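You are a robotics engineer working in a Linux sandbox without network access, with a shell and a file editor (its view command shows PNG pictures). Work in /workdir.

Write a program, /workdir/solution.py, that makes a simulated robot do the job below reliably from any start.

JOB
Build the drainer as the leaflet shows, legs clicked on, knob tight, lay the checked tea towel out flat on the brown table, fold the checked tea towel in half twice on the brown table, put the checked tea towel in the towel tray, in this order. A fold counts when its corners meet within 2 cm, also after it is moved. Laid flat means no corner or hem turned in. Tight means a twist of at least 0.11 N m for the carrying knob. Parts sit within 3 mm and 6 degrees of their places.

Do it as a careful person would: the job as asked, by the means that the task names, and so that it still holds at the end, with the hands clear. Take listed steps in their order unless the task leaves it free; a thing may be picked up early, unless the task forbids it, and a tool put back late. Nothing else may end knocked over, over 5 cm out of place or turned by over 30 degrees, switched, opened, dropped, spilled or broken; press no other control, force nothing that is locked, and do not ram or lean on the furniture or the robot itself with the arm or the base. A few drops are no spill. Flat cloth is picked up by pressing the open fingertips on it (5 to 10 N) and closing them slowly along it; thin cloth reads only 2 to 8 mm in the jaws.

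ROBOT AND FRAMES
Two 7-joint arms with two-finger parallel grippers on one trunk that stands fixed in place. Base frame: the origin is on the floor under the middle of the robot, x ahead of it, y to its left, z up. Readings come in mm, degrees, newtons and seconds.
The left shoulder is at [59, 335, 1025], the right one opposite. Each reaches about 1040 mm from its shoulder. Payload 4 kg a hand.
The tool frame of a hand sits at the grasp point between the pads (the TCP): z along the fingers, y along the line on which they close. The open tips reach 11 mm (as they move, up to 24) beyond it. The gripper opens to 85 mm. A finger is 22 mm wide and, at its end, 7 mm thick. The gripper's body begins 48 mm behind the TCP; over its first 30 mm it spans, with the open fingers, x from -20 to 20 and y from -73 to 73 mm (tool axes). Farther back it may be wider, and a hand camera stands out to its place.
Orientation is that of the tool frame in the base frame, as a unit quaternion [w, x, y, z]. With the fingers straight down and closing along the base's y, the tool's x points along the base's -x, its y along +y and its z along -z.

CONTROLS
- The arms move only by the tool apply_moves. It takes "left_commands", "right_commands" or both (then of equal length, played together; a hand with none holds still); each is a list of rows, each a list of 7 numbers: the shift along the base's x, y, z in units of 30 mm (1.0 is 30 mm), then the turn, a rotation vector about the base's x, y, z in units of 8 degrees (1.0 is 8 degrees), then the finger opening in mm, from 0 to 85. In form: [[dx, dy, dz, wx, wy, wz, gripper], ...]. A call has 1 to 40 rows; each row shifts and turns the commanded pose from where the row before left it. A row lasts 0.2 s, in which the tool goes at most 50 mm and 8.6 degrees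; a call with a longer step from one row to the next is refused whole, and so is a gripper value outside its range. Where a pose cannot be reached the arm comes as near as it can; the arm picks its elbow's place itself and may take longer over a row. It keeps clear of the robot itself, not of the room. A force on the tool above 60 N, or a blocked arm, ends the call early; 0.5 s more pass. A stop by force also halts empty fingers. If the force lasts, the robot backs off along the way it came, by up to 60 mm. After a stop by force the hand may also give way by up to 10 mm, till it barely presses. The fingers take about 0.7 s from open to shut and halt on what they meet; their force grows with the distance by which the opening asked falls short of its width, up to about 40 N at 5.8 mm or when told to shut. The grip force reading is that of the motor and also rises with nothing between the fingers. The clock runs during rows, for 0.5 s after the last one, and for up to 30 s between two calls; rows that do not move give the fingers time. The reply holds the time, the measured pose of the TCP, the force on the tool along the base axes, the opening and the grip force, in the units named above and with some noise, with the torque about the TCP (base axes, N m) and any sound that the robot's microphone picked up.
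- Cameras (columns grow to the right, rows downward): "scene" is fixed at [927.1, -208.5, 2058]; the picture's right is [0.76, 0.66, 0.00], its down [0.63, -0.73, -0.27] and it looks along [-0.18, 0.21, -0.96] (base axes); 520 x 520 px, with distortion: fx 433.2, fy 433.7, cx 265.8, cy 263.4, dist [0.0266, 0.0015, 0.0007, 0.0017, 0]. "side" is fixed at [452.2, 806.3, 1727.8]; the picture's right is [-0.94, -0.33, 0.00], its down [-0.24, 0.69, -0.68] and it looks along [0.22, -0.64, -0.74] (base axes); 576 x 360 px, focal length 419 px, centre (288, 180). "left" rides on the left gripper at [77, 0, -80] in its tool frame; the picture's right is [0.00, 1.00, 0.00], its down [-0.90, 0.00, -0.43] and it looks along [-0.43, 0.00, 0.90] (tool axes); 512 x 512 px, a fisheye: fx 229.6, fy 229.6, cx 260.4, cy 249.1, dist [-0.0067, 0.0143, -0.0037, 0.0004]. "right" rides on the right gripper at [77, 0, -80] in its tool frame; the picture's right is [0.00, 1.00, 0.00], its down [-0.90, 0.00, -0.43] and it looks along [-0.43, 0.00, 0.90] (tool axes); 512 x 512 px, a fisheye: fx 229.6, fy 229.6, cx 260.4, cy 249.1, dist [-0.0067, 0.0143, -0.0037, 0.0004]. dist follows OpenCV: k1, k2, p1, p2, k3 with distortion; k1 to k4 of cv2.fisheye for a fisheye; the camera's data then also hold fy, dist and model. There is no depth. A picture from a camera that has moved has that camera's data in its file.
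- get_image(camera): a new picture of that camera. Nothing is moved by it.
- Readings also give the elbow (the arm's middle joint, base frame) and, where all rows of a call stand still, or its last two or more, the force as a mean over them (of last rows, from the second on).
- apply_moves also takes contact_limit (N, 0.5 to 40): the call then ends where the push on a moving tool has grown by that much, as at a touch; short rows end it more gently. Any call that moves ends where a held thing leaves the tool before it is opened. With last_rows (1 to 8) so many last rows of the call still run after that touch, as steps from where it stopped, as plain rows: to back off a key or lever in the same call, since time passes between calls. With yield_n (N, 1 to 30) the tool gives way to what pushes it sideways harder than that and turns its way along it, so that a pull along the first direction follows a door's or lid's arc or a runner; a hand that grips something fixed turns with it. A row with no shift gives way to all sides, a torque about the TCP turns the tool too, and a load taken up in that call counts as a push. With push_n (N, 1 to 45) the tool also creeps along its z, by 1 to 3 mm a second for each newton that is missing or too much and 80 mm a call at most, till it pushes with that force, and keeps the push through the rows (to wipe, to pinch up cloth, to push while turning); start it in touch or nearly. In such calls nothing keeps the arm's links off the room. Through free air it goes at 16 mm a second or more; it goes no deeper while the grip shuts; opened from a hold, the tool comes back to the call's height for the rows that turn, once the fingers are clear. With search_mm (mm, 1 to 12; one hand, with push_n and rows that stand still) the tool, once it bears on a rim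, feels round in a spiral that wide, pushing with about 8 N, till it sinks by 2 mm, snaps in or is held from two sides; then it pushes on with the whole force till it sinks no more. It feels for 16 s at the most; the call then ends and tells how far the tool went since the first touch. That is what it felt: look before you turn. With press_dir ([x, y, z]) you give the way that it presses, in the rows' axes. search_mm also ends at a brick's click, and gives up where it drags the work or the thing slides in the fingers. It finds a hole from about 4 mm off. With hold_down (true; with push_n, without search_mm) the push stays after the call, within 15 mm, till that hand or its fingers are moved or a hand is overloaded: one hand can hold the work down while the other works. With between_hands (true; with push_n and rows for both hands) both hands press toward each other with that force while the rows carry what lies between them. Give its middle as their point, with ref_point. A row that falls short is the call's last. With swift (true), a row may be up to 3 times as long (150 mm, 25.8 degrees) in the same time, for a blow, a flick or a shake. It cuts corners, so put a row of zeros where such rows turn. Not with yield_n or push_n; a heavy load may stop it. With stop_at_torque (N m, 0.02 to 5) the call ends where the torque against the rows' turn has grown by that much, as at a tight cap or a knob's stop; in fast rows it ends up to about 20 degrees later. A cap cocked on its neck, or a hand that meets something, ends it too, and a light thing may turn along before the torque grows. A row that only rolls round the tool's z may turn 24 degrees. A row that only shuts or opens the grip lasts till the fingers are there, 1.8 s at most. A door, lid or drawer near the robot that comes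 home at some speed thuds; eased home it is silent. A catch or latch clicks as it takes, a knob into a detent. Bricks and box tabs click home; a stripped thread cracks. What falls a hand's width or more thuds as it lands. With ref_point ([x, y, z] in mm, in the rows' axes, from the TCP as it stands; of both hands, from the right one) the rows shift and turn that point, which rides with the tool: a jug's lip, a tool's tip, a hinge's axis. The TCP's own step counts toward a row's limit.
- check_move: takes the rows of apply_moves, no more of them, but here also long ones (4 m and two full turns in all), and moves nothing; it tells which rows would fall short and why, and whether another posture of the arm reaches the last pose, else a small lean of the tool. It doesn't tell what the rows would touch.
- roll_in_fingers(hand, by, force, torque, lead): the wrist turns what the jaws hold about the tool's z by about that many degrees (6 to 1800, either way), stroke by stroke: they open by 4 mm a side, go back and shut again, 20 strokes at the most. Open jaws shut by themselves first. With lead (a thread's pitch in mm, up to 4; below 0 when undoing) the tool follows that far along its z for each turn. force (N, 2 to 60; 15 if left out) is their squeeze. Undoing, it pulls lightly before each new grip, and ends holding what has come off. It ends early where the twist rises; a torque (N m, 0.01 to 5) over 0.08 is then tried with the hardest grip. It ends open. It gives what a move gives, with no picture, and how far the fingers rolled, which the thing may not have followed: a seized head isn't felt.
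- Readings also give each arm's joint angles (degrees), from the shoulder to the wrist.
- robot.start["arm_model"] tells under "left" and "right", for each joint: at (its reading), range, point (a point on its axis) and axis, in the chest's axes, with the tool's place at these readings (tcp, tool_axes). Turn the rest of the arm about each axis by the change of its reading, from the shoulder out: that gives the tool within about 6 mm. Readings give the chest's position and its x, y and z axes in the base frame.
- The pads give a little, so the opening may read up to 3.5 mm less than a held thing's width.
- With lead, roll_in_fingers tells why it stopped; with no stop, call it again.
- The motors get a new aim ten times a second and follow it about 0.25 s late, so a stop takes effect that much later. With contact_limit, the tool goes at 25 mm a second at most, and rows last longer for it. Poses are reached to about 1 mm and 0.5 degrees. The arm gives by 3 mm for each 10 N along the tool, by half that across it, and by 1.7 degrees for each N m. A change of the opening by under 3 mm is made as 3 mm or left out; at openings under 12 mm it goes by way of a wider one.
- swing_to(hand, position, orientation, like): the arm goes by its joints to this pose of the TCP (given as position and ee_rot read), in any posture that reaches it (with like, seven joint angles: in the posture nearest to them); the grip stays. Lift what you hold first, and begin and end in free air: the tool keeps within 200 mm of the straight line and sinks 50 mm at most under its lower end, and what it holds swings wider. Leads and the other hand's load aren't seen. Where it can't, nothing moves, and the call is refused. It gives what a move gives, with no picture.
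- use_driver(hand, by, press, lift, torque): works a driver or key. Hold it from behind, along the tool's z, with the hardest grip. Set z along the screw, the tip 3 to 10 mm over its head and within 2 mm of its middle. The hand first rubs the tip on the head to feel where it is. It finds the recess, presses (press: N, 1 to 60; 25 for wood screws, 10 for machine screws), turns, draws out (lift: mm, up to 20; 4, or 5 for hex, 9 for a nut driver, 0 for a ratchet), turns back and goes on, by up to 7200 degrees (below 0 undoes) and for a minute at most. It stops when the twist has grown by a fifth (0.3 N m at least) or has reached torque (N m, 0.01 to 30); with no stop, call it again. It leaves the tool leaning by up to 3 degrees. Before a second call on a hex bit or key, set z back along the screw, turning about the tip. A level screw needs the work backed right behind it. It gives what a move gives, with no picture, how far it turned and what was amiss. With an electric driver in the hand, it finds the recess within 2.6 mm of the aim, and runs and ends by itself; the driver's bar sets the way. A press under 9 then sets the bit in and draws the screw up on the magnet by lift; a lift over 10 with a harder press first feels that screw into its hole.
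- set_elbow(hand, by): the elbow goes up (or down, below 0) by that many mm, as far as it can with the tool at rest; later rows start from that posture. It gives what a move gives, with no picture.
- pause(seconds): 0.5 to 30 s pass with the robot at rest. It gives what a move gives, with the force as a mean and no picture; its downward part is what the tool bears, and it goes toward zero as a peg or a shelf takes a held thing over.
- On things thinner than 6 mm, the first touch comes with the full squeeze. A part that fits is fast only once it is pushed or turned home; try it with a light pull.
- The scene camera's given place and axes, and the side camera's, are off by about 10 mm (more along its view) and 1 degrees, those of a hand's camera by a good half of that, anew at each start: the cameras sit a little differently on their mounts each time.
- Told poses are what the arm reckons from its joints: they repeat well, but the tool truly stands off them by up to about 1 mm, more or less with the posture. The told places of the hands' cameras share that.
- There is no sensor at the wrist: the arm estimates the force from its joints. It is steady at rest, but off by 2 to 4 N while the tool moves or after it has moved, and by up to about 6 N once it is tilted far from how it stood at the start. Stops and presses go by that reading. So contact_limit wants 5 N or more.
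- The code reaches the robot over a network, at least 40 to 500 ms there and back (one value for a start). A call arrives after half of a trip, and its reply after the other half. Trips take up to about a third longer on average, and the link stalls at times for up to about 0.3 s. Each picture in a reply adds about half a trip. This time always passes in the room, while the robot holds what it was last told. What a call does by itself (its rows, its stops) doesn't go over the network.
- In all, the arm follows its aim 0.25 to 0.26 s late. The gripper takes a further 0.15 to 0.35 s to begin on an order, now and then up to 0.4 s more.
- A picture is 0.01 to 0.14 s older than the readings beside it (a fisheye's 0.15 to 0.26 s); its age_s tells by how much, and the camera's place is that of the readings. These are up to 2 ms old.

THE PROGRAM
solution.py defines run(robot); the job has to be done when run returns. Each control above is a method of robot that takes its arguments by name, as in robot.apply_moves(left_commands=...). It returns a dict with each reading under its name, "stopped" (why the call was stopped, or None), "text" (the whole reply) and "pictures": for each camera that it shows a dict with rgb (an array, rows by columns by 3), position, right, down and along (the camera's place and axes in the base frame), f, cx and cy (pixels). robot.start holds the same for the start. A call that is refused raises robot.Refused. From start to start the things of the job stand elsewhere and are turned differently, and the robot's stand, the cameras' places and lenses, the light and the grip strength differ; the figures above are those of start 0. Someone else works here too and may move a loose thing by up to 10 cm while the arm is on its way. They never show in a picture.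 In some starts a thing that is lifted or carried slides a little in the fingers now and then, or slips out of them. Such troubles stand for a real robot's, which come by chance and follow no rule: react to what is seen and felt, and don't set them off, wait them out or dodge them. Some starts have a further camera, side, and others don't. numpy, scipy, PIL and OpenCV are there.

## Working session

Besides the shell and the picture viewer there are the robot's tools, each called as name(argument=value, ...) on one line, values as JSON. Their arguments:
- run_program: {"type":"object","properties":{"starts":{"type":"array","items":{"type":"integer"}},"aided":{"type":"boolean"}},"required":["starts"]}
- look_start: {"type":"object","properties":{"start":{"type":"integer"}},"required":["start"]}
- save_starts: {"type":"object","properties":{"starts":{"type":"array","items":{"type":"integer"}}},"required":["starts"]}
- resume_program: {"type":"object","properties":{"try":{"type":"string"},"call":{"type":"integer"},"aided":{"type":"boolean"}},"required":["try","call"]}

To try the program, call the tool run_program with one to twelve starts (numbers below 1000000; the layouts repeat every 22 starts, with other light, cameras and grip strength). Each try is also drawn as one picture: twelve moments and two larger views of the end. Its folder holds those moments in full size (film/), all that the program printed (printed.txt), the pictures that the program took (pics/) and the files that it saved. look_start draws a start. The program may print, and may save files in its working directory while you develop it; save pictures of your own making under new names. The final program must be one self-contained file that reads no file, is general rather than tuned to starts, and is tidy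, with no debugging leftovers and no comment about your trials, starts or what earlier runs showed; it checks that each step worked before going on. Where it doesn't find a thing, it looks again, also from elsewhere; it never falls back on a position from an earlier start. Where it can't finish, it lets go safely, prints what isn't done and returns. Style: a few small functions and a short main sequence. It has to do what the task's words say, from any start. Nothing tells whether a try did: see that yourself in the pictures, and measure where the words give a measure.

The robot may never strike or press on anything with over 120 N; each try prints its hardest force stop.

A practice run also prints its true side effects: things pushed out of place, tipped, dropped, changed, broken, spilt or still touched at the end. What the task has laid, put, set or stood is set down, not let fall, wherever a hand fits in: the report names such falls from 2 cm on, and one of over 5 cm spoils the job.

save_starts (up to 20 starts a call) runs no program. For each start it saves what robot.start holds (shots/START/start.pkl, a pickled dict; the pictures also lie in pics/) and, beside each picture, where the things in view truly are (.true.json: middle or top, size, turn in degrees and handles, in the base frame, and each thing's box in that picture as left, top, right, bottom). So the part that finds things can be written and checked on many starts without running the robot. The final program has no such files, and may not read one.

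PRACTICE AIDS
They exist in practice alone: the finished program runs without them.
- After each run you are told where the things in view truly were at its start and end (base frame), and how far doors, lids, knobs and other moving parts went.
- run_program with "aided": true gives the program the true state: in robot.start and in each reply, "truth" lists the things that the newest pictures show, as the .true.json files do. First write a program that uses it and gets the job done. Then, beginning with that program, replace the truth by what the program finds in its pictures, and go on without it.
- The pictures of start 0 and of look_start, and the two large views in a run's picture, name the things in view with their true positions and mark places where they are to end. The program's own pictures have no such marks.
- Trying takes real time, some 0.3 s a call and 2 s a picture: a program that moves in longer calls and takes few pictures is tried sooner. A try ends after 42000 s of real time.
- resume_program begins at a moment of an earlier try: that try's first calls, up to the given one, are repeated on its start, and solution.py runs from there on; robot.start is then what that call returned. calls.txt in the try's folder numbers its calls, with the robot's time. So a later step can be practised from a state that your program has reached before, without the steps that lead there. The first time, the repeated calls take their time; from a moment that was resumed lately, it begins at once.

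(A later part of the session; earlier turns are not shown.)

run_program(starts=[2000,2001,2002,2003,2004,2005,2006,2007,2008,2009,2010,2011], aided=false)

```text
start 2000: the program ran to its end; ended at 1007 s after 488 calls; force stops 0; side effects: red towel on the floor; picture: runs/034_start2000/film.png
truly, at the start (base frame, mm): drainer base middle [614.0, 421.0, 754.0], turned -99.0 degrees; hole plate middle [818.0, 348.0, 755.0], turned -89.0 degrees; cutlery cup middle [723.0, 211.0, 789.0], turned -71.0 degrees; cutlery cup middle [662.0, 120.0, 789.0], turned -81.0 degrees; cutlery cup middle [706.0, -39.0, 789.0], turned -99.0 degrees; cutlery cup middle [678.0, 44.0, 789.0], turned -92.0 degrees; marker ring middle [633.0, -123.0, 744.0], turned -87.0 degrees; drainer leg middle [632.0, 192.0, 773.0], turned -120.0 degrees; drainer leg middle [627.0, 274.0, 773.0], turned -62.0 degrees; drainer leg middle [589.0, 228.0, 773.0], turned -81.0 degrees; drainer leg middle [602.0, 147.0, 773.0], turned -100.0 degrees; carrying knob middle [615.0, -35.0, 773.0], turned -97.0 degrees; checked tea towel middle [820.0, -42.0, 759.0], its own corners [[788.0, -34.0, 741.0], [814.0, -189.0, 741.0], [760.0, 1.0, 767.0], [782.0, 147.0, 746.0]], 17% lying open; brown table top [810.0, -10.0, 740.0], turned -90.0 degrees; towel tray top [695.0, -420.0, 744.0], turned -90.0 degrees; towel tray middle [695.0, -420.0, 755.0], turned -90.0 degrees
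truly, at the end (base frame, mm): drainer base middle [615.0, 421.0, 754.0], turned -99.0 degrees; hole plate middle [615.0, 421.0, 828.0], turned -99.0 degrees; cutlery cup middle [654.0, 449.0, 797.0], turned -71.0 degrees; cutlery cup middle [643.0, 382.0, 797.0], turned -71.0 degrees; cutlery cup middle [575.0, 392.0, 797.0], turned -100.0 degrees; cutlery cup middle [587.0, 460.0, 797.0], turned -96.0 degrees; marker ring middle [614.0, 421.0, 823.0], turned 24.0 degrees; drainer leg middle [559.0, 500.0, 789.0], turned -135.0 degrees; drainer leg middle [693.0, 477.0, 789.0], turned -65.0 degrees; drainer leg middle [671.0, 343.0, 789.0], turned -80.0 degrees; drainer leg middle [536.0, 365.0, 789.0], turned -68.0 degrees; carrying knob middle [615.0, 421.0, 865.0], turned -151.0 degrees; checked tea towel middle [462.0, -157.0, 15.0], its own corners [[303.0, -23.0, 1.0], [401.0, -128.0, 16.0], [372.0, -181.0, 9.0], [652.0, -102.0, 1.0]], 27% lying open; brown table top [810.0, -10.0, 740.0], turned -90.0 degrees; towel tray top [695.0, -420.0, 744.0], turned -90.0 degrees; towel tray middle [695.0, -420.0, 755.0], turned -90.0 degrees
Stopped, as the towel is not to be found. Not done: lay the towel flat, fold it twice and put it in the tray.
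t 1007.3

start 2001: the program ran to its end; ended at 1412 s after 601 calls; force stops 0; side effects: none; picture: runs/034_start2001/film.png
truly, at the start (base frame, mm): drainer base middle [614.0, 411.0, 754.0], turned -75.0 degrees; hole plate middle [811.0, 269.0, 755.0], turned -91.0 degrees; cutlery cup middle [655.0, 260.0, 789.0], turned -101.0 degrees; cutlery cup middle [705.0, 33.0, 789.0], turned -97.0 degrees; cutlery cup middle [671.0, 124.0, 789.0], turned -90.0 degrees; cutlery cup middle [620.0, 52.0, 789.0], turned -99.0 degrees; marker ring middle [580.0, -81.0, 744.0], turned -88.0 degrees; drainer leg middle [566.0, 243.0, 773.0], turned -120.0 degrees; drainer leg middle [549.0, 164.0, 773.0], turned -54.0 degrees; drainer leg middle [546.0, 15.0, 773.0], turned -93.0 degrees; drainer leg middle [668.0, -34.0, 773.0], turned -96.0 degrees; carrying knob middle [639.0, -95.0, 773.0], turned -59.0 degrees; checked tea towel middle [820.0, -42.0, 759.0], its own corners [[788.0, -34.0, 741.0], [814.0, -189.0, 741.0], [760.0, 1.0, 767.0], [782.0, 147.0, 746.0]], 17% lying open; brown table top [810.0, -10.0, 740.0], turned -90.0 degrees; towel tray top [695.0, -420.0, 744.0], turned -90.0 degrees; towel tray middle [695.0, -420.0, 755.0], turned -90.0 degrees
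truly, at the end (base frame, mm): drainer base middle [614.0, 411.0, 754.0], turned -75.0 degrees; hole plate middle [613.0, 411.0, 828.0], turned -75.0 degrees; cutlery cup middle [637.0, 452.0, 797.0], turned -99.0 degrees; cutlery cup middle [589.0, 369.0, 797.0], turned -97.0 degrees; cutlery cup middle [656.0, 387.0, 797.0], turned -56.0 degrees; cutlery cup middle [571.0, 434.0, 797.0], turned -97.0 degrees; marker ring middle [614.0, 410.0, 823.0], turned -83.0 degrees; drainer leg middle [662.0, 494.0, 789.0], turned -113.0 degrees; drainer leg middle [697.0, 362.0, 789.0], turned -20.0 degrees; drainer leg middle [531.0, 460.0, 789.0], turned -106.0 degrees; drainer leg middle [565.0, 328.0, 789.0], turned 49.0 degrees; carrying knob middle [613.0, 411.0, 865.0], turned -60.0 degrees; checked tea towel middle [698.0, -420.0, 748.0], its own corners [[579.0, -511.0, 761.0], [575.0, -513.0, 745.0], [572.0, -507.0, 748.0], [577.0, -506.0, 755.0]], 25% lying open; brown table top [810.0, -10.0, 740.0], turned -90.0 degrees; towel tray top [695.0, -420.0, 744.0], turned -90.0 degrees; towel tray middle [695.0, -420.0, 755.0], turned -90.0 degrees
t 1412.2

start 2002: the program ran to its end; ended at 1161 s after 549 calls; force stops 0; side effects: none; picture: runs/034_start2002/film.png
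truly, at the start (base frame, mm): drainer base middle [610.0, 358.0, 754.0], turned -99.0 degrees; hole plate middle [809.0, 374.0, 755.0], turned -88.0 degrees; cutlery cup middle [725.0, 188.0, 789.0], turned -90.0 degrees; cutlery cup middle [617.0, 175.0, 789.0], turned -103.0 degrees; cutlery cup middle [708.0, 84.0, 789.0], turned -92.0 degrees; cutlery cup middle [652.0, -84.0, 789.0], turned -70.0 degrees; marker ring middle [548.0, -72.0, 744.0], turned -97.0 degrees; drainer leg middle [673.0, 219.0, 773.0], turned -83.0 degrees; drainer leg middle [605.0, 56.0, 773.0], turned -85.0 degrees; drainer leg middle [572.0, 240.0, 773.0], turned -87.0 degrees; drainer leg middle [644.0, 44.0, 773.0], turned -126.0 degrees; carrying knob middle [608.0, -14.0, 773.0], turned -75.0 degrees; checked tea towel middle [820.0, -42.0, 759.0], its own corners [[788.0, -34.0, 741.0], [814.0, -189.0, 741.0], [760.0, 1.0, 767.0], [782.0, 147.0, 746.0]], 17% lying open; brown table top [810.0, -10.0, 740.0], turned -90.0 degrees; towel tray top [695.0, -420.0, 744.0], turned -90.0 degrees
truly, at the end (base frame, mm): drainer base middle [610.0, 358.0, 754.0], turned -99.0 degrees; hole plate middle [610.0, 358.0, 828.0], turned -99.0 degrees; cutlery cup middle [582.0, 396.0, 797.0], turned -94.0 degrees; cutlery cup middle [649.0, 386.0, 797.0], turned -106.0 degrees; cutlery cup middle [638.0, 319.0, 797.0], turned -86.0 degrees; cutlery cup middle [572.0, 329.0, 797.0], turned -70.0 degrees; marker ring middle [610.0, 359.0, 823.0], turned -10.0 degrees; drainer leg middle [666.0, 280.0, 789.0], turned 49.0 degrees; drainer leg middle [554.0, 436.0, 789.0], turned -87.0 degrees; drainer leg middle [688.0, 415.0, 789.0], turned -134.0 degrees; drainer leg middle [532.0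, 302.0, 789.0], turned -130.0 degrees; carrying knob middle [610.0, 358.0, 865.0], turned -70.0 degrees; checked tea towel middle [691.0, -425.0, 747.0], its own corners [[561.0, -503.0, 751.0], [563.0, -509.0, 747.0], [563.0, -513.0, 745.0], [569.0, -510.0, 751.0]], 26% lying open; brown table top [810.0, -10.0, 740.0], turned -90.0 degrees; towel tray top [693.0, -422.0, 744.0], turned -91.0 degrees; towel tray middle [693.0, -422.0, 755.0], turned -91.0 degrees
t 1160.9

start 2003: the program ran to its end; ended at 2080 s after 993 calls; force stops 0; side effects: none; picture: runs/034_start2003/film.png
truly, at the start (base frame, mm): drainer base middle [622.0, 393.0, 754.0], turned -91.0 degrees; hole plate middle [807.0, 372.0, 755.0], turned -90.0 degrees; cutlery cup middle [752.0, 180.0, 789.0], turned -85.0 degrees; cutlery cup middle [640.0, 173.0, 789.0], turned -123.0 degrees; cutlery cup middle [665.0, 57.0, 789.0], turned -62.0 degrees; cutlery cup middle [656.0, -100.0, 789.0], turned -93.0 degrees; marker ring middle [584.0, -109.0, 744.0], turned -90.0 degrees; drainer leg middle [557.0, 236.0, 773.0], turned -95.0 degrees; drainer leg middle [523.0, 221.0, 773.0], turned -88.0 degrees; drainer leg middle [634.0, 268.0, 773.0], turned -105.0 degrees; drainer leg middle [660.0, -17.0, 773.0], turned -55.0 degrees; carrying knob middle [597.0, 55.0, 773.0], turned -92.0 degrees; checked tea towel middle [820.0, -42.0, 759.0], its own corners [[788.0, -34.0, 741.0], [814.0, -189.0, 741.0], [760.0, 1.0, 767.0], [782.0, 147.0, 746.0]], 17% lying open; brown table top [810.0, -10.0, 740.0], turned -90.0 degrees; towel tray top [695.0, -420.0, 744.0], turned -90.0 degrees; towel tray middle [695.0, -420.0, 755.0], turned -90.0 degrees
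truly, at the end (base frame, mm): drainer base middle [622.0, 393.0, 754.0], turned -91.0 degrees; hole plate middle [622.0, 393.0, 828.0], turned -91.0 degrees; cutlery cup middle [657.0, 427.0, 797.0], turned -88.0 degrees; cutlery cup middle [655.0, 358.0, 797.0], turned -108.0 degrees; cutlery cup middle [589.0, 428.0, 797.0], turned -59.0 degrees; cutlery cup middle [587.0, 360.0, 797.0], turned -96.0 degrees; marker ring middle [622.0, 393.0, 823.0], turned 6.0 degrees; drainer leg middle [689.0, 324.0, 789.0], turned -14.0 degrees; drainer leg middle [556.0, 463.0, 789.0], turned -84.0 degrees; drainer leg middle [692.0, 460.0, 789.0], turned -108.0 degrees; drainer leg middle [553.0, 327.0, 789.0], turned -67.0 degrees; carrying knob middle [622.0, 393.0, 865.0], turned -114.0 degrees; checked tea towel middle [705.0, -5.0, 742.0], its own corners [[882.0, 259.0, 741.0], [899.0, -247.0, 742.0], [530.0, -266.0, 743.0], [514.0, 218.0, 741.0]], 96% lying open; brown table top [810.0, -10.0, 740.0], turned -90.0 degrees; towel tray top [695.0, -420.0, 744.0], turned -90.0 degrees; towel tray middle [695.0, -420.0, 755.0], turned -90.0 degrees
Stopped, as the towel does not come to lie flat. Not done: lay the towel flat, fold it twice and put it in the tray.
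t 2080.4

start 2004: the program ran to its end; ended at 1258 s after 528 calls; force stops 0; side effects: none; picture: runs/034_start2004/film.png
truly, at the start (base frame, mm): drainer base middle [617.0, 394.0, 754.0], turned -93.0 degrees; hole plate middle [809.0, 345.0, 755.0], turned -97.0 degrees; cutlery cup middle [647.0, 204.0, 789.0], turned -64.0 degrees; cutlery cup middle [723.0, 116.0, 789.0], turned -85.0 degrees; cutlery cup middle [641.0, 85.0, 789.0], turned -87.0 degrees; cutlery cup middle [682.0, -132.0, 789.0], turned -86.0 degrees; marker ring middle [535.0, 45.0, 744.0], turned -74.0 degrees; drainer leg middle [534.0, 238.0, 773.0], turned -78.0 degrees; drainer leg middle [579.0, 164.0, 773.0], turned -55.0 degrees; drainer leg middle [536.0, 123.0, 773.0], turned -66.0 degrees; drainer leg middle [609.0, -37.0, 773.0], turned -59.0 degrees; carrying knob middle [651.0, 14.0, 773.0], turned -84.0 degrees; checked tea towel middle [820.0, -42.0, 759.0], its own corners [[788.0, -34.0, 741.0], [814.0, -189.0, 741.0], [760.0, 1.0, 767.0], [782.0, 147.0, 746.0]], 17% lying open; brown table top [810.0, -10.0, 740.0], turned -90.0 degrees; towel tray top [695.0, -420.0, 744.0], turned -90.0 degrees; towel tray middle [695.0, -420.0, 755.0], turned -90.0 degrees
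truly, at the end (base frame, mm): drainer base middle [617.0, 394.0, 754.0], turned -93.0 degrees; hole plate middle [617.0, 394.0, 828.0], turned -93.0 degrees; cutlery cup middle [652.0, 427.0, 797.0], turned -63.0 degrees; cutlery cup middle [649.0, 358.0, 797.0], turned -72.0 degrees; cutlery cup middle [585.0, 430.0, 797.0], turned -87.0 degrees; cutlery cup middle [582.0, 362.0, 797.0], turned -92.0 degrees; marker ring middle [617.0, 394.0, 823.0], turned -75.0 degrees; drainer leg middle [689.0, 458.0, 789.0], turned -81.0 degrees; drainer leg middle [681.0, 322.0, 789.0], turned 9.0 degrees; drainer leg middle [554.0, 466.0, 789.0], turned -63.0 degrees; drainer leg middle [545.0, 330.0, 789.0], turned -58.0 degrees; carrying knob middle [617.0, 394.0, 865.0], turned -86.0 degrees; checked tea towel middle [695.0, -421.0, 747.0], its own corners [[567.0, -507.0, 750.0], [569.0, -505.0, 747.0], [571.0, -511.0, 745.0], [570.0, -511.0, 751.0]], 26% lying open; brown table top [810.0, -10.0, 740.0], turned -90.0 degrees; towel tray top [694.0, -420.0, 744.0], turned -90.0 degrees; towel tray middle [694.0, -420.0, 755.0], turned -90.0 degrees
t 1257.4

start 2005: the program ran to its end; ended at 1119 s after 541 calls; force stops 0; side effects: none; picture: runs/034_start2005/film.png
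truly, at the start (base frame, mm): drainer base middle [618.0, 369.0, 754.0], turned -92.0 degrees; hole plate middle [809.0, 372.0, 755.0], turned -88.0 degrees; cutlery cup middle [679.0, 214.0, 789.0], turned -74.0 degrees; cutlery cup middle [707.0, 41.0, 789.0], turned -75.0 degrees; cutlery cup middle [699.0, -43.0, 789.0], turned -92.0 degrees; cutlery cup middle [705.0, -135.0, 789.0], turned -71.0 degrees; marker ring middle [557.0, -126.0, 744.0], turned -111.0 degrees; drainer leg middle [543.0, 226.0, 773.0], turned -117.0 degrees; drainer leg middle [592.0, 142.0, 773.0], turned -73.0 degrees; drainer leg middle [561.0, 179.0, 773.0], turned -89.0 degrees; drainer leg middle [678.0, 121.0, 773.0], turned -54.0 degrees; carrying knob middle [559.0, 5.0, 773.0], turned -57.0 degrees; checked tea towel middle [820.0, -42.0, 759.0], its own corners [[788.0, -34.0, 741.0], [814.0, -189.0, 741.0], [760.0, 1.0, 767.0], [782.0, 147.0, 746.0]], 17% lying open; towel tray top [695.0, -420.0, 744.0], turned -90.0 degrees; towel tray middle [695.0, -420.0, 755.0], turned -90.0 degrees
truly, at the end (base frame, mm): drainer base middle [618.0, 369.0, 754.0], turned -92.0 degrees; hole plate middle [618.0, 368.0, 828.0], turned -92.0 degrees; cutlery cup middle [653.0, 401.0, 797.0], turned -75.0 degrees; cutlery cup middle [653.0, 333.0, 797.0], turned -52.0 degrees; cutlery cup middle [587.0, 403.0, 797.0], turned -94.0 degrees; cutlery cup middle [583.0, 334.0, 797.0], turned -55.0 degrees; marker ring middle [618.0, 368.0, 823.0], turned -107.0 degrees; drainer leg middle [688.0, 435.0, 789.0], turned -136.0 degrees; drainer leg middle [552.0, 439.0, 789.0], turned -76.0 degrees; drainer leg middle [684.0, 299.0, 789.0], turned -75.0 degrees; drainer leg middle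 [548.0, 303.0, 789.0], turned -77.0 degrees; carrying knob middle [618.0, 368.0, 865.0], turned -53.0 degrees; checked tea towel middle [688.0, -420.0, 747.0], its own corners [[562.0, -502.0, 750.0], [561.0, -509.0, 749.0], [563.0, -512.0, 748.0], [570.0, -507.0, 752.0]], 26% lying open; brown table top [810.0, -10.0, 740.0], turned -90.0 degrees; towel tray top [692.0, -420.0, 744.0], turned -90.0 degrees; towel tray middle [692.0, -420.0, 755.0], turned -90.0 degrees
t 1118.7

start 2006: the program ran to its end; ended at 1223 s after 549 calls; force stops 0; side effects: none; picture: runs/034_start2006/film.png
truly, at the start (base frame, mm): drainer base middle [598.0, 336.0, 754.0], turned -90.0 degrees; hole plate middle [797.0, 402.0, 755.0], turned -88.0 degrees; cutlery cup middle [763.0, 250.0, 789.0], turned -99.0 degrees; cutlery cup middle [677.0, 112.0, 789.0], turned -67.0 degrees; cutlery cup middle [673.0, 24.0, 789.0], turned -90.0 degrees; cutlery cup middle [709.0, -93.0, 789.0], turned -66.0 degrees; marker ring middle [581.0, -117.0, 744.0], turned -93.0 degrees; drainer leg middle [555.0, 217.0, 773.0], turned -117.0 degrees; drainer leg middle [653.0, 184.0, 773.0], turned -104.0 degrees; drainer leg middle [583.0, 142.0, 773.0], turned -100.0 degrees; drainer leg middle [571.0, -7.0, 773.0], turned -70.0 degrees; carrying knob middle [596.0, 56.0, 773.0], turned -94.0 degrees; checked tea towel middle [820.0, -42.0, 759.0], its own corners [[788.0, -34.0, 741.0], [814.0, -189.0, 741.0], [760.0, 1.0, 767.0], [782.0, 147.0, 746.0]], 17% lying open; brown table top [810.0, -10.0, 740.0], turned -90.0 degrees; towel tray top [695.0, -420.0, 744.0], turned -90.0 degrees; towel tray middle [695.0, -420.0, 755.0], turned -90.0 degrees
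truly, at the end (base frame, mm): drainer base middle [598.0, 336.0, 754.0], turned -90.0 degrees; hole plate middle [597.0, 335.0, 828.0], turned -90.0 degrees; cutlery cup middle [631.0, 368.0, 797.0], turned -35.0 degrees; cutlery cup middle [630.0, 301.0, 797.0], turned -47.0 degrees; cutlery cup middle [564.0, 368.0, 797.0], turned -85.0 degrees; cutlery cup middle [564.0, 300.0, 797.0], turned -67.0 degrees; marker ring middle [598.0, 335.0, 823.0], turned -93.0 degrees; drainer leg middle [666.0, 404.0, 789.0], turned -114.0 degrees; drainer leg middle [665.0, 268.0, 789.0], turned -90.0 degrees; drainer leg middle [530.0, 404.0, 789.0], turned -100.0 degrees; drainer leg middle [529.0, 268.0, 789.0], turned -66.0 degrees; carrying knob middle [597.0, 335.0, 865.0], turned -126.0 degrees; checked tea towel middle [692.0, -422.0, 747.0], its own corners [[565.0, -505.0, 748.0], [564.0, -508.0, 746.0], [567.0, -514.0, 745.0], [569.0, -508.0, 752.0]], 26% lying open; brown table top [810.0, -10.0, 740.0], turned -90.0 degrees; towel tray top [693.0, -420.0, 744.0], turned -90.0 degrees; towel tray middle [693.0, -420.0, 755.0], turned -90.0 degrees
t 1222.8

start 2007: the program ran to its end; ended at 1264 s after 529 calls; force stops 0; side effects: none; picture: runs/034_start2007/film.png
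truly, at the start (base frame, mm): drainer base middle [610.0, 387.0, 754.0], turned -101.0 degrees; hole plate middle [807.0, 385.0, 755.0], turned -93.0 degrees; cutlery cup middle [712.0, 79.0, 789.0], turned -99.0 degrees; cutlery cup middle [621.0, 170.0, 789.0], turned -109.0 degrees; cutlery cup middle [616.0, 25.0, 789.0], turned -99.0 degrees; cutlery cup middle [714.0, -106.0, 789.0], turned -122.0 degrees; marker ring middle [601.0, -87.0, 744.0], turned -73.0 degrees; drainer leg middle [677.0, 246.0, 773.0], turned -55.0 degrees; drainer leg middle [545.0, 202.0, 773.0], turned -123.0 degrees; drainer leg middle [544.0, 149.0, 773.0], turned -107.0 degrees; drainer leg middle [524.0, 70.0, 773.0], turned -101.0 degrees; carrying knob middle [541.0, 10.0, 773.0], turned -81.0 degrees; checked tea towel middle [820.0, -42.0, 759.0], its own corners [[788.0, -34.0, 741.0], [814.0, -189.0, 741.0], [760.0, 1.0, 767.0], [782.0, 147.0, 746.0]], 17% lying open; brown table top [810.0, -10.0, 740.0], turned -90.0 degrees; towel tray top [695.0, -420.0, 744.0], turned -90.0 degrees; towel tray middle [695.0, -420.0, 755.0], turned -90.0 degrees
truly, at the end (base frame, mm): drainer base middle [610.0, 387.0, 754.0], turned -101.0 degrees; hole plate middle [610.0, 387.0, 828.0], turned -101.0 degrees; cutlery cup middle [638.0, 347.0, 797.0], turned -91.0 degrees; cutlery cup middle [648.0, 414.0, 797.0], turned -114.0 degrees; cutlery cup middle [584.0, 427.0, 797.0], turned -101.0 degrees; cutlery cup middle [569.0, 360.0, 797.0], turned -128.0 degrees; marker ring middle [610.0, 387.0, 823.0], turned -75.0 degrees; drainer leg middle [689.0, 441.0, 789.0], turned -59.0 degrees; drainer leg middle [663.0, 307.0, 789.0], turned -118.0 degrees; drainer leg middle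 [530.0, 334.0, 789.0], turned -104.0 degrees; carrying knob middle [610.0, 387.0, 865.0], turned -106.0 degrees; checked tea towel middle [692.0, -419.0, 747.0], its own corners [[564.0, -502.0, 748.0], [567.0, -508.0, 747.0], [567.0, -513.0, 745.0], [571.0, -507.0, 751.0]], 26% lying open; brown table top [810.0, -10.0, 740.0], turned -90.0 degrees; towel tray top [694.0, -420.0, 744.0], turned -90.0 degrees; towel tray middle [694.0, -420.0, 755.0], turned -90.0 degrees; long divider middle [695.0, -706.0, 756.0], turned 0.0 degrees
t 1263.5

start 2008: the program ran to its end; ended at 1197 s after 590 calls; force stops 0; side effects: none; picture: runs/034_start2008/film.png
truly, at the start (base frame, mm): drainer base middle [621.0, 420.0, 754.0], turned -91.0 degrees; hole plate middle [811.0, 383.0, 755.0], turned -96.0 degrees; cutlery cup middle [623.0, 234.0, 789.0], turned -100.0 degrees; cutlery cup middle [720.0, 96.0, 789.0], turned -86.0 degrees; cutlery cup middle [659.0, 21.0, 789.0], turned -87.0 degrees; cutlery cup middle [656.0, -65.0, 789.0], turned -70.0 degrees; marker ring middle [648.0, -171.0, 744.0], turned -124.0 degrees; drainer leg middle [552.0, 275.0, 773.0], turned -107.0 degrees; drainer leg middle [624.0, 291.0, 773.0], turned -117.0 degrees; drainer leg middle [557.0, 232.0, 773.0], turned -80.0 degrees; drainer leg middle [616.0, 141.0, 773.0], turned -104.0 degrees; carrying knob middle [623.0, 81.0, 773.0], turned -96.0 degrees; checked tea towel middle [820.0, -42.0, 759.0], its own corners [[788.0, -34.0, 741.0], [814.0, -189.0, 741.0], [760.0, 1.0, 767.0], [782.0, 147.0, 746.0]], 17% lying open; brown table top [810.0, -10.0, 740.0], turned -90.0 degrees; towel tray top [695.0, -420.0, 744.0], turned -90.0 degrees
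truly, at the end (base frame, mm): drainer base middle [622.0, 420.0, 754.0], turned -91.0 degrees; hole plate middle [622.0, 420.0, 828.0], turned -90.0 degrees; cutlery cup middle [655.0, 453.0, 797.0], turned -100.0 degrees; cutlery cup middle [657.0, 387.0, 797.0], turned -66.0 degrees; cutlery cup middle [589.0, 454.0, 797.0], turned -90.0 degrees; cutlery cup middle [588.0, 385.0, 797.0], turned -72.0 degrees; marker ring middle [622.0, 420.0, 823.0], turned -168.0 degrees; drainer leg middle [690.0, 488.0, 789.0], turned -170.0 degrees; drainer leg middle [553.0, 353.0, 789.0], turned -151.0 degrees; drainer leg middle [689.0, 352.0, 789.0], turned 21.0 degrees; drainer leg middle [554.0, 489.0, 789.0], turned -104.0 degrees; carrying knob middle [622.0, 420.0, 865.0], turned -101.0 degrees; checked tea towel middle [695.0, -420.0, 747.0], its own corners [[566.0, -503.0, 747.0], [570.0, -506.0, 747.0], [570.0, -512.0, 745.0], [569.0, -506.0, 751.0]], 26% lying open; brown table top [810.0, -10.0, 740.0], turned -90.0 degrees; towel tray top [693.0, -421.0, 744.0], turned -90.0 degrees; towel tray middle [693.0, -421.0, 755.0], turned -90.0 degrees
t 1197.0

start 2009: the program ran to its end; ended at 1076 s after 506 calls; force stops 0; side effects: none; picture: runs/034_start2009/film.png
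truly, at the start (base frame, mm): drainer base middle [601.0, 355.0, 754.0], turned -89.0 degrees; hole plate middle [801.0, 321.0, 755.0], turned -87.0 degrees; cutlery cup middle [661.0, 215.0, 789.0], turned -95.0 degrees; cutlery cup middle [704.0, 38.0, 789.0], turned -89.0 degrees; cutlery cup middle [656.0, 128.0, 789.0], turned -78.0 degrees; cutlery cup middle [662.0, -56.0, 789.0], turned -80.0 degrees; marker ring middle [535.0, -43.0, 744.0], turned -92.0 degrees; drainer leg middle [590.0, 191.0, 773.0], turned -100.0 degrees; drainer leg middle [590.0, 105.0, 773.0], turned -59.0 degrees; drainer leg middle [551.0, 20.0, 773.0], turned -74.0 degrees; drainer leg middle [588.0, 155.0, 773.0], turned -86.0 degrees; carrying knob middle [613.0, 21.0, 773.0], turned -110.0 degrees; checked tea towel middle [820.0, -42.0, 759.0], its own corners [[788.0, -34.0, 741.0], [814.0, -189.0, 741.0], [760.0, 1.0, 767.0], [782.0, 147.0, 746.0]], 17% lying open; brown table top [810.0, -10.0, 740.0], turned -90.0 degrees; towel tray top [695.0, -420.0, 744.0], turned -90.0 degrees; towel tray middle [695.0, -420.0, 755.0], turned -90.0 degrees
truly, at the end (base frame, mm): drainer base middle [601.0, 355.0, 754.0], turned -89.0 degrees; hole plate middle [600.0, 355.0, 828.0], turned -89.0 degrees; cutlery cup middle [633.0, 390.0, 797.0], turned -91.0 degrees; cutlery cup middle [566.0, 387.0, 797.0], turned -91.0 degrees; cutlery cup middle [636.0, 321.0, 797.0], turned -58.0 degrees; cutlery cup middle [566.0, 320.0, 797.0], turned -81.0 degrees; marker ring middle [600.0, 354.0, 823.0], turned -92.0 degrees; drainer leg middle [667.0, 424.0, 789.0], turned -96.0 degrees; drainer leg middle [531.0, 421.0, 789.0], turned -96.0 degrees; drainer leg middle [534.0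, 285.0, 789.0], turned -71.0 degrees; drainer leg middle [670.0, 288.0, 789.0], turned 43.0 degrees; carrying knob middle [600.0, 355.0, 865.0], turned -118.0 degrees; checked tea towel middle [693.0, -423.0, 747.0], its own corners [[563.0, -505.0, 749.0], [565.0, -506.0, 748.0], [566.0, -508.0, 747.0], [569.0, -509.0, 751.0]], 26% lying open; brown table top [810.0, -10.0, 740.0], turned -90.0 degrees; towel tray top [693.0, -420.0, 744.0], turned -90.0 degrees; towel tray middle [693.0, -420.0, 755.0], turned -90.0 degrees
t 1075.6

start 2010: the program ran to its end; ended at 1668 s after 812 calls; force stops 0; side effects: none; picture: runs/034_start2010/film.png
truly, at the start (base frame, mm): drainer base middle [610.0, 360.0, 754.0], turned -93.0 degrees; hole plate middle [810.0, 319.0, 755.0], turned -82.0 degrees; cutlery cup middle [724.0, 118.0, 789.0], turned -62.0 degrees; cutlery cup middle [631.0, 127.0, 789.0], turned -85.0 degrees; cutlery cup middle [685.0, 30.0, 789.0], turned -119.0 degrees; cutlery cup middle [674.0, -100.0, 789.0], turned -75.0 degrees; marker ring middle [561.0, 87.0, 744.0], turned -68.0 degrees; drainer leg middle [664.0, 200.0, 773.0], turned -87.0 degrees; drainer leg middle [562.0, 227.0, 773.0], turned -102.0 degrees; drainer leg middle [556.0, 186.0, 773.0], turned -104.0 degrees; drainer leg middle [634.0, -36.0, 773.0], turned -60.0 degrees; carrying knob middle [599.0, 25.0, 773.0], turned -60.0 degrees; checked tea towel middle [820.0, -42.0, 759.0], its own corners [[788.0, -34.0, 741.0], [814.0, -189.0, 741.0], [760.0, 1.0, 767.0], [782.0, 147.0, 746.0]], 17% lying open; brown table top [810.0, -10.0, 740.0], turned -90.0 degrees; towel tray top [695.0, -420.0, 744.0], turned -90.0 degrees
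truly, at the end (base frame, mm): drainer base middle [610.0, 360.0, 754.0], turned -93.0 degrees; hole plate middle [611.0, 359.0, 828.0], turned -93.0 degrees; cutlery cup middle [643.0, 323.0, 797.0], turned -47.0 degrees; cutlery cup middle [645.0, 391.0, 797.0], turned -89.0 degrees; cutlery cup middle [578.0, 394.0, 797.0], turned -118.0 degrees; cutlery cup middle [575.0, 326.0, 797.0], turned -79.0 degrees; marker ring middle [610.0, 359.0, 823.0], turned 1.0 degrees; drainer leg middle [674.0, 288.0, 789.0], turned -58.0 degrees; drainer leg middle [682.0, 424.0, 789.0], turned -104.0 degrees; drainer leg middle [546.0, 432.0, 789.0], turned -26.0 degrees; drainer leg middle [538.0, 296.0, 789.0], turned -71.0 degrees; carrying knob middle [611.0, 359.0, 865.0], turned -62.0 degrees; checked tea towel middle [695.0, -413.0, 747.0], its own corners [[576.0, -506.0, 751.0], [575.0, -511.0, 749.0], [573.0, -505.0, 749.0], [575.0, -504.0, 750.0]], 26% lying open; brown table top [810.0, -10.0, 740.0], turned -90.0 degrees; towel tray top [693.0, -420.0, 744.0], turned -90.0 degrees; towel tray middle [693.0, -420.0, 755.0], turned -90.0 degrees
t 1667.7

start 2011: the program ran to its end; ended at 1106 s after 508 calls; force stops 0; side effects: none; picture: runs/034_start2011/film.png
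truly, at the start (base frame, mm): drainer base middle [615.0, 342.0, 754.0], turned -94.0 degrees; hole plate middle [803.0, 315.0, 755.0], turned -93.0 degrees; cutlery cup middle [671.0, 199.0, 789.0], turned -94.0 degrees; cutlery cup middle [619.0, 129.0, 789.0], turned -91.0 degrees; cutlery cup middle [728.0, 84.0, 789.0], turned -95.0 degrees; cutlery cup middle [663.0, -60.0, 789.0], turned -91.0 degrees; marker ring middle [596.0, 12.0, 744.0], turned -82.0 degrees; drainer leg middle [596.0, 200.0, 773.0], turned -102.0 degrees; drainer leg middle [544.0, 212.0, 773.0], turned -85.0 degrees; drainer leg middle [531.0, 24.0, 773.0], turned -101.0 degrees; drainer leg middle [543.0, 60.0, 773.0], turned -72.0 degrees; carrying knob middle [655.0, 35.0, 773.0], turned -98.0 degrees; checked tea towel middle [820.0, -42.0, 759.0], its own corners [[788.0, -34.0, 741.0], [814.0, -189.0, 741.0], [760.0, 1.0, 767.0], [782.0, 147.0, 746.0]], 17% lying open; brown table top [810.0, -10.0, 740.0], turned -90.0 degrees; towel tray top [695.0, -420.0, 744.0], turned -90.0 degrees; towel tray middle [695.0, -420.0, 755.0], turned -90.0 degrees
truly, at the end (base frame, mm): drainer base middle [615.0, 342.0, 754.0], turned -94.0 degrees; hole plate middle [615.0, 342.0, 828.0], turned -94.0 degrees; cutlery cup middle [652.0, 373.0, 797.0], turned -95.0 degrees; cutlery cup middle [647.0, 305.0, 797.0], turned -75.0 degrees; cutlery cup middle [583.0, 378.0, 797.0], turned -97.0 degrees; cutlery cup middle [577.0, 310.0, 797.0], turned -88.0 degrees; marker ring middle [615.0, 342.0, 823.0], turned -124.0 degrees; drainer leg middle [677.0, 269.0, 789.0], turned 69.0 degrees; drainer leg middle [688.0, 404.0, 789.0], turned -85.0 degrees; drainer leg middle [542.0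, 279.0, 789.0], turned -102.0 degrees; drainer leg middle [552.0, 415.0, 789.0], turned -38.0 degrees; carrying knob middle [615.0, 342.0, 865.0], turned -42.0 degrees; checked tea towel middle [695.0, -422.0, 747.0], its own corners [[567.0, -510.0, 747.0], [568.0, -506.0, 746.0], [570.0, -511.0, 745.0], [574.0, -512.0, 750.0]], 26% lying open; brown table top [810.0, -10.0, 740.0], turned -90.0 degrees; towel tray top [694.0, -420.0, 744.0], turned -90.0 degrees; towel tray middle [694.0, -420.0, 755.0], turned -90.0 degrees
t 1105.7
```

```bash
cd /workdir; for s in 2000 2003 2010; do echo "== $s"; sh cl.sh 034 $s | cut -c1-230; done
```

```text
== 2000

S1 (271,116,279,97) a0.180 b332/174/300/353 |open l(792,104) l(792,104) l(792,104) T(4.8,8)>(4.8,7) r(779,-22) r(778,-21) T(1.3,44),(5.1,8)>(1.3,44),(1.9,33) str432 
S2 (171,140,214,181) a0.172 b379/278/327/322 |open l(684,22) |back l(688,19) r(716,-44) T(1.6,45),(4.8,7)>(1.6,44),(4.8,6) |back r(722,-42) |back r(729,-40) str278 !!DONE
== 2003

S1 (272,113,279,95) a0.179 b335/177/314/338 |open l(788,104) r(776,-21) r(777,-21) T(2.8,37),(5.2,6)>(2.8,37),(2.5,37) str403 
S2 (510,314,480,306) a0.878 b281/383/348/323 |far l(795,233) r(796,-202) l(795,233) r(796,-201) l(795,233) T(4.0,6),(4.8,6)>(4.5,6),(2.5,31) T(4.5,6),(2.5,31)>(2.5,37),(2.5,31) str420 
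S3 (510,366,488,366) a0.992 b319/278/284/320 |far l(867,216) r(867,-217) l(867,216) l(867,216) T(4.0,6),(2.5,37)>(4.0,5),(2.5,37) T(4.5,6),(2.5,37)>(2.0,37),(2.0,37) str420 
S4 (506,370,490,366) a0.985 b322/286/279/302 |far l(867,219) r(864,-217) l(867,216) r(863,-215) T(5.2,4),(6.5,4)>(2.0,37),(2.5,38) str420 
S5 (506,368,488,370) a0.982 b299/271/284/319 |over l(866,219) r(866,-215) l(865,219) r(866,-212) T(4.8,4),(5.2,6)>(2.5,37),(2.5,38) str420 
S6 (478,205,504,252) a0.665 b335/312/338/314 |far l(670,187) r(716,-220) l(670,186) T(5.2,7),(2.5,37)>(3.2,37),(2.5,38) |back l(669,186) l(669,186) T(6.5,11),(2.5,37)>(5.2,31),(2.5,37) |back l(667,179) l(667,179) T(6.5,7),(2.5,37)
S7 (440,351,507,366) a0.948 b363/292/261/310 |over l(866,201) r(868,-216) l(866,201) r(868,-216) l(866,201) T(4.8,8),(4.5,4)>(4.8,8),(2.5,38) T(4.8,9),(2.5,38)>(4.8,8),(2.5,37) |back l(863,197) str405 
S8 (500,145,506,224) a0.513 b323/350/365/282 |far l(613,237) r(683,-144) l(614,234) r(683,-143) T(6.0,6),(5.5,4)>(2.0,37),(2.5,27) str372 
S9 (426,365,460,372) a0.894 b292/300/286/297 |over l(870,171) r(868,-192) str355 
S10 (474,251,496,242) a0.676 b225/373/337/299 |far l(707,206) r(708,-201) r(708,-199) T(6.8,15),(5.2,4)>(6.8,14),(2.5,37) T(4.8,8),(2.5,37)>(1.5,38),(2.5,38) str391 
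S11 (470,336,511,366) a0.961 b350/289/297/307 |iron |iron 
S12 (468,336,498,353) a0.935 b427/286/297/225 |over l(884,224) r(872,-172) r(872,-168) T(3.2,38),(6.5,7)>(3.2,37),(2.8,37) str371 
S13 (511,205,454,218) a0.579 b300/396/307/304 |far l(661,237) r(694,-195) |back l(658,231) str420 
S14 (506,364,484,370) a0.988 b314/323/279/299 |far l(881,215) r(865,-219) l(881,213) r(865,-218) T(5.5,4),(3.5,4)>(2.5,37),(2.5,37) str420 
S15 (508,365,488,372) a0.988 b300/297/297/282 |far l(868,220) r(866,-217) l(867,218) r(867,-214) T(5.5,7),(5.5,5)>(2.5,37),(2.5,38) str420 
S16 (510,363,486,370) a0.987 b312/294/281/304 |over l(863,221) r(865,-216) l(863,220) r(865,-216) r(865,-216) T(4.8,4),(3.5,5)>(2.0,35),(4.0,6) T(2.0,36),(4.0,5)>(2.0,35),(2.5,37) str423 
S17 (446,207,500,254) a0.607 b355/353/299/286 |far l(666,168) r(714,-201) r(715,-198) T(2.0,37),(5.5,7)>(2.0,37),(2.5,38) str353 
S18 (434,336,426,370) a0.843 b373/345/279/325 |over l(853,204) r(872,-169) l(854,199) T(6.5,6),(2.0,37)>(2.5,38),(2.0,37) str359 
S19 (434,218,410,247) a0.531 b310/418/287/281 |far l(670,211) r(706,-161) |back l(668,202) l(669,202) T(6.0,5),(2.5,37)>(4.5,30),(2.5,37) |back l(667,197) l(667,197) T(6.0,5),(2.5,37)>(4.0,37),(2.5,38) str355 
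S20 (420,362,455,370) a0.862 b384/281/292/315 |over l(878,170) r(866,-186) l(878,169) r(865,-184) r(865,-183) T(6.8,10),(4.5,6)>(2.8,38),(2.5,32) str339 
S21 (448,190,436,242) a0.531 b248/389/327/320 |far l(648,212) r(706,-170) str412 
S22 (464,351,510,370) a0.964 b286/299/307/305 |iron |iron 
S23 (484,372,510,364) a0.975 b276/300/307/322 |over l(885,241) r(885,-186) str420 
S24 (508,182,514,194) a0.563 b294/388/305/300 |far l(667,230) r(676,-206) l(666,229) r(675,-204) r(675,-204) T(5.5,7),(5.5,6)>(2.5,38),(4.5,6) T(2.5,37),(4.5,5)>(2.5,37),(0.0,30) |back r(675,-200) str436 !!DONE
== 2010

S1 (271,119,287,91) a0.184 b319/181/350/355 |open l(792,106) l(793,106) T(7.6,8)>(4.8,38) |back l(795,100) r(781,-21) str373 
S2 (462,321,436,314) a0.782 b328/307/379/304 |far l(776,193) r(794,-203) str400 
S3 (257,131,159,217) a0.240 b438/381/406/345 |near l(715,40) r(634,-32) str152 
S4 (304,282,294,172) a0.426 b312/296/388/381 |far l(760,127) r(765,-98) str305 
S5 (372,353,350,368) a0.723 b343/291/282/322 |over l(867,148) r(862,-167) |back l(862,138) l(862,137) T(6.5,12),(1.9,38)>(4.3,29),(1.9,37) str292 
S6 (358,195,362,259) a0.463 b287/407/323/296 |far l(652,131) r(711,-157) str331 
S7 (370,396,384,392) a0.799 b294/282/299/307 l(860,148) r(540,143) |back l(856,143) l(855,143) T(7.6,4),(1.6,38)>(2.4,38),(1.6,38) str314 
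S8 (411,353,370,364) a0.756 b292/282/278/186 l(829,197) r(530,152) r(532,151) T(2.4,38),(5.5,4)>(2.4,38),(1.9,38) str292 
S9 (420,373,312,345) a0.765 b294/317/399/322 |far l(832,141) r(816,-217) str371 
S10 (432,370,458,365) a0.895 b309/310/274/353 |over l(864,182) r(868,-192) |back r(864,-190) str376 
S11 (506,244,476,241) a0.645 b300/266/388/274 |far l(713,168) r(694,-263) str421 
S12 (512,372,500,368) a1.027 b297/315/361/315 |far l(866,205) r(864,-229) str421 
S13 (510,366,500,370) a1.018 b296/307/342/315 |fold l(696,230) r(700,-247) offl4/-1 offr0/-1 
S14 (508,186,514,182) a0.513 b284/314/335/282 |turn |fold |take 
S15 (484,184,486,182) a0.485 b294/309/322/291 
S16 (500,180,506,184) a0.506 b309/317/296/319 
S17 (252,190,256,190) a0.263 b294/294/289/323 |put |take 
S18 (250,192,256,186) a0.263 b294/310/299/322 
S19 (254,186,254,188) a0.261 b307/346/289/314 
S20 (250,188,244,188) a0.254 b299/314/312/297 !!DONE
```

```bash
cd /workdir; for s in 2001 2002 2004 2005 2006 2007 2008 2009 2011; do echo "== $s"; sh cl.sh 034 $s | cut -c1-200 | head -12; done; for s in $(seq 2000 2011); do echo -n "$s "; sh rl.sh 034 $s | tr '\n' ' ' | cut -c1-260; echo; done
```

```text
== 2001

S1 (271,119,281,95) a0.182 b325/169/291/353 |open l(790,104) l(790,104) l(790,104) T(4.4,10)>(4.4,9) r(780,-19) r(779,-18) T(2.1,48),(5.7,8)>(2.1,47),(2.7,48) str401 
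S2 (508,310,492,322) a0.881 b281/315/330/332 |far l(799,235) r(796,-204) l(799,234) T(4.8,5),(2.3,45)>(1.7,47),(2.3,45) str437 
S3 (480,361,508,364) a1.009 b425/296/287/328 |iron |iron 
S4 (478,384,508,366) a1.001 b245/294/287/333 |over l(882,193) r(886,-220) str404 
S5 (510,256,500,242) a0.678 b278/320/296/273 |far l(719,227) r(705,-217) |back l(715,221) str436 
S6 (496,377,510,366) a1.018 b253/304/297/299 |iron |iron 
S7 (512,380,508,366) a1.020 b278/286/307/286 |fold l(731,247) r(711,-235) offl4/-1 offr5/-1 
S8 (516,188,514,182) a0.518 b289/299/327/287 |turn |fold |take 
S9 (474,186,470,184) a0.476 b297/299/322/284 
S10 (510,176,510,184) a0.510 b355/340/291/300 T(2.7,11),(2.3,47)>(2.3,47),(2.3,47) 
S11 (254,188,258,186) a0.264 b294/309/322/314 |put |take 
== 2002

S1 (273,112,282,89) a0.179 b340/176/343/365 |open l(790,104) l(790,103) T(7.6,5)>(4.4,34) r(781,-22) str396 
S2 (512,308,490,306) a0.838 b292/287/294/300 |far l(793,218) r(786,-219) l(793,215) l(794,215) T(7.6,4),(2.4,28)>(2.0,34),(2.4,28) str423 
S3 (502,354,512,370) a1.004 b289/274/276/325 |far l(858,203) r(869,-225) str420 
S4 (502,368,512,370) a1.014 b323/294/268/322 |fold l(706,224) r(699,-255) offl2/-1 offr8/-1 
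S5 (508,184,514,184) a0.509 b282/302/278/281 |turn |fold |take 
S6 (458,184,456,174) a0.453 b286/304/294/338 
S7 (498,182,496,176) a0.489 b268/286/274/348 T(3.2,7),(2.8,34)>(2.4,34),(2.8,34) 
S8 (252,186,254,188) a0.257 b309/263/296/320 |put |take 
S9 (252,188,250,188) a0.257 b310/276/294/322 
S10 (250,190,252,186) a0.252 b287/276/263/320 
S11 (248,186,250,186) a0.254 b315/315/319/251 !!DONE
== 2004

S1 (271,119,281,95) a0.185 b332/169/314/360 |open l(790,103) r(779,-20) r(779,-18) T(1.3,35),(6.8,8)>(1.3,35),(2.9,44) str430 
S2 (511,305,446,326) a0.841 b286/371/333/310 |far l(775,227) r(802,-211) l(775,223) r(802,-209) T(5.7,6),(6.0,5)>(2.3,44),(2.3,26) str421 
S3 (506,368,510,366) a1.019 b317/289/302/340 |fold l(712,243) r(700,-237) offl3/-1 offr13/-1 
S4 (510,188,512,186) a0.514 b279/278/319/274 |turn |fold |take 
S5 (466,184,468,178) a0.468 b297/300/299/307 
S6 (496,180,508,174) a0.502 b296/279/333/402 
S7 (258,188,254,188) a0.259 b282/266/299/282 |put |take 
S8 (258,188,254,188) a0.258 b286/268/297/289 
S9 (256,190,254,180) a0.255 b289/286/282/292 
S10 (254,186,248,184) a0.253 b276/300/322/269 !!DONE
== 2005

S1 (273,118,284,90) a0.182 b323/169/356/355 |open l(792,103) l(792,104) T(6.8,5)>(2.4,40) r(778,-19) str404 
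S2 (510,307,466,318) a0.848 b284/297/325/320 |far l(786,240) r(800,-196) l(786,237) T(6.4,5),(2.4,40)>(2.0,41),(2.4,40) str423 
S3 (514,372,504,366) a1.017 b284/282/312/307 |fold l(707,235) r(704,-247) offl6/-1 offr8/-1 
S4 (508,188,508,166) a0.508 b278/299/310/397 |turn |fold |take 
S5 (484,180,492,182) a0.484 b302/309/279/269 
S6 (506,172,504,188) a0.500 b348/342/320/258 T(2.4,37),(2.8,9)>(2.4,36),(2.4,40) 
S7 (254,186,254,180) a0.254 b294/279/296/319 |put |take 
S8 (254,186,254,180) a0.254 b292/268/309/322 
S9 (246,190,246,190) a0.249 b282/282/312/268 
S10 (250,188,246,192) a0.256 b294/250/323/292 !!DONE
== 2006

S1 (269,117,279,95) a0.183 b333/186/305/351 |open l(789,102) l(789,102) T(4.3,11)>(3.3,40) |back l(790,97) r(777,-24) str393 
S2 (508,296,480,308) a0.841 b292/409/361/314 |far l(776,219) r(785,-217) l(776,217) r(785,-215) T(5.3,9),(5.6,5)>(2.0,40),(2.3,41) str420 
S3 (506,366,506,370) a1.017 b319/294/309/327 |fold l(701,213) r(703,-265) offl6/-1 offr3/-1 
S4 (506,186,514,184) a0.511 b279/300/294/269 |turn |fold |take 
S5 (454,184,456,180) a0.450 b274/281/278/302 
S6 (488,176,496,180) a0.487 b304/309/271/322 T(3.3,11),(2.3,40)>(2.3,40),(2.3,41) 
S7 (252,186,252,190) a0.259 b292/268/327/343 |put |take 
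S8 (252,186,252,190) a0.259 b292/263/323/343 
S9 (248,180,252,190) a0.254 b287/325/292/286 
S10 (248,188,248,184) a0.252 b322/304/310/258 !!DONE
== 2007

S1 (271,116,285,89) a0.176 b337/167/361/340 |open l(793,103) r(780,-21) str372 
S2 (508,300,436,310) a0.822 b281/361/266/319 |far l(785,235) r(787,-198) str423 
S3 (506,366,510,368) a1.013 b300/296/276/327 |fold l(703,237) r(705,-243) offl1/-1 offr0/-1 
S4 (510,184,510,184) a0.508 b281/300/284/276 |turn |fold |take 
S5 (494,176,490,180) a0.480 b309/307/273/307 
S6 (506,178,504,178) a0.491 b297/289/355/258 
S7 (254,190,254,176) a0.253 b294/274/296/322 |put |take 
S8 (254,190,254,176) a0.253 b284/278/299/322 
S9 (248,186,248,184) a0.247 b304/291/320/245 
S10 (250,186,246,188) a0.252 b325/261/317/319 !!DONE
== 2008

S1 (273,116,281,95) a0.181 b340/169/310/335 |open l(791,104) l(791,104) T(7.2,7)>(4.0,36) r(781,-21) r(780,-19) T(2.8,37),(6.8,8)>(2.8,37),(2.8,36) str414 
S2 (512,310,504,324) a0.878 b266/322/259/307 |far l(794,230) r(801,-207) l(794,228) r(801,-204) T(6.8,5),(6.8,4)>(2.4,36),(2.4,18) str420 
S3 (512,372,512,368) a1.024 b287/276/286/322 |fold l(696,240) r(701,-245) offl2/-1 offr3/-1 
S4 (510,186,514,184) a0.510 b274/269/305/261 |turn |fold |take 
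S5 (454,176,454,176) a0.445 b310/282/281/325 
S6 (488,176,494,178) a0.478 b332/246/278/345 
S7 (260,188,258,176) a0.258 b289/268/317/317 |put |take 
S8 (258,188,258,174) a0.259 b291/279/328/332 
S9 (258,190,252,176) a0.252 b296/274/346/289 
S10 (252,186,254,186) a0.255 b276/332/286/246 !!DONE
== 2009

S1 (271,118,284,85) a0.177 b322/171/373/355 |open l(790,102) l(790,103) T(5.9,3)>(2.4,20) r(779,-22) r(778,-22) T(2.0,33),(5.9,3)>(2.0,34),(3.3,22) str413 
S2 (506,308,488,290) a0.823 b271/314/328/297 |far l(788,202) r(770,-232) l(788,199) T(6.8,5),(2.9,16)>(2.4,33),(2.9,16) str420 
S3 (510,368,510,366) a1.020 b307/294/287/328 |fold l(699,227) r(703,-255) offl7/-1 offr6/-1 
S4 (508,184,514,184) a0.508 b279/292/296/273 |turn |fold |take 
S5 (472,184,478,182) a0.470 b282/281/294/250 
S6 (504,178,498,180) a0.493 b284/302/351/263 
S7 (254,184,256,186) a0.254 b282/305/300/271 |put |take 
S8 (254,184,256,186) a0.253 b281/296/299/273 
S9 (248,186,252,182) a0.249 b319/263/286/320 
S10 (252,182,250,184) a0.249 b286/287/297/245 !!DONE
== 2011

S1 (271,119,280,95) a0.184 b328/186/315/342 |open l(788,108) l(788,108) l(788,108) T(4.1,5)>(4.1,4) r(778,-23) r(778,-22) T(2.0,45),(5.2,6)>(2.0,45),(2.4,46) str417 
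S2 (512,335,480,346) a0.907 b296/218/355/296 |far l(805,212) r(817,-226) l(805,209) r(817,-223) T(5.6,7),(5.2,5)>(2.0,45),(2.4,45) str420 
S3 (508,366,510,368) a1.022 b310/294/317/335 |fold l(696,216) r(705,-265) offl4/-1 offr6/-1 
S4 (508,184,514,182) a0.512 b300/279/314/274 |turn |fold |take 
S5 (460,182,470,174) a0.464 b302/287/332/320 
S6 (500,176,508,178) a0.501 b307/299/327/286 
S7 (254,182,256,188) a0.257 b291/322/300/271 |put |take 
S8 (254,182,256,188) a0.257 b292/307/310/271 
S9 (254,188,256,180) a0.253 b297/281/282/281 
S10 (252,184,252,180) a0.251 b314/266/287/307 !!DONE
2000 s[602,240,742,216,6,4] low0 OK294 s[701,240,818,34,6,4] low0 OK584 s[644,56,818,129,5,-6] low0 OK688 s[632,29,818,175,14,-1] low-0 OK753  CLOTH t756 END 756 

2001 s[590,126,776,143,12,-8] low-0 OK258 s[686,196,787,108,2,-7] low-0 OK414 s[645,57,818,170,7,-1] low0 OK817  CLOTH t820 END 820 

2002 s[631,58,818,32,6,4] low0 OK554 s[687,170,818,203,7,3] low-0 OK615 s[632,30,818,189,14,2] low0 OK718  CLOTH t720 END 720 

2003 s[643,238,776,264,0,-8] low-0 OK216 s[561,-39,743,204,13,6] low0 OK316 s[702,241,818,42,11,10] low0 f608 OK703 s[632,29,818,178,15,0] low-0 OK848  CLOTH t850 END 850 

2004  SLIP plate t254 #138 [801,345,882] |[806,347,746,-11,0,-1] low1 OK299 s[686,168,818,296,3,-7] low-0 OK693 s[634,29,818,168,21,-4] low0 OK819  CLOTH t822 END 822 

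2005 s[644,55,818,290,5,-14] low0 OK593 s[631,28,818,134,10,-10] low0 OK662 s[635,31,818,199,28,9] low0 OK729  CLOTH t733 END 733 

2006 s[629,186,818,108,-4,14] low-0 OK582 s[631,29,818,138,6,-5] low0 OK706 s[634,29,818,171,21,-3] low0 OK779  CLOTH t782 END 782 

2007  SLIP plate t258 #140 [801,385,883] |[806,386,747,-4,0,0] low1 OK305 s[673,125,818,293,6,-13] low-0 OK709 s[633,28,818,161,20,-7] low0 OK834  CLOTH t837 END 837 

2008 s[590,2,747,194,29,7] low-2 s[561,86,743,182,15,0] low-0 OK341 s[673,125,818,295,6,-13] low-0 OK674 s[631,29,818,137,5,-5] low0 OK736 s[632,30,818,191,14,2] low-0 OK802  CLOTH t804 END 804 

2009 s[645,57,818,140,6,-5] low0 OK612 s[632,30,818,192,14,3] low0 OK675  CLOTH t678 END 678 

2010  SLIP leg t144 #86 [555,423,846] f151 |[595,395,748,0,0,0] g(leg,[595,395,784,171,0,0]) low-9 s[630,226,776,251,0,0] low0 OK216 s[629,210,776,252,-2,-7] low0 OK285 s[672,126,818,296,3,-7] low0 OK685 s[644,56,818,129,5,-6] low-0 OK750 s[632,29,818,159,14,-5] lo

2011 s[659,85,818,154,7,-3] low0 OK626 s[632,30,818,191,14,3] low0 OK693  CLOTH t696 END 696 
```

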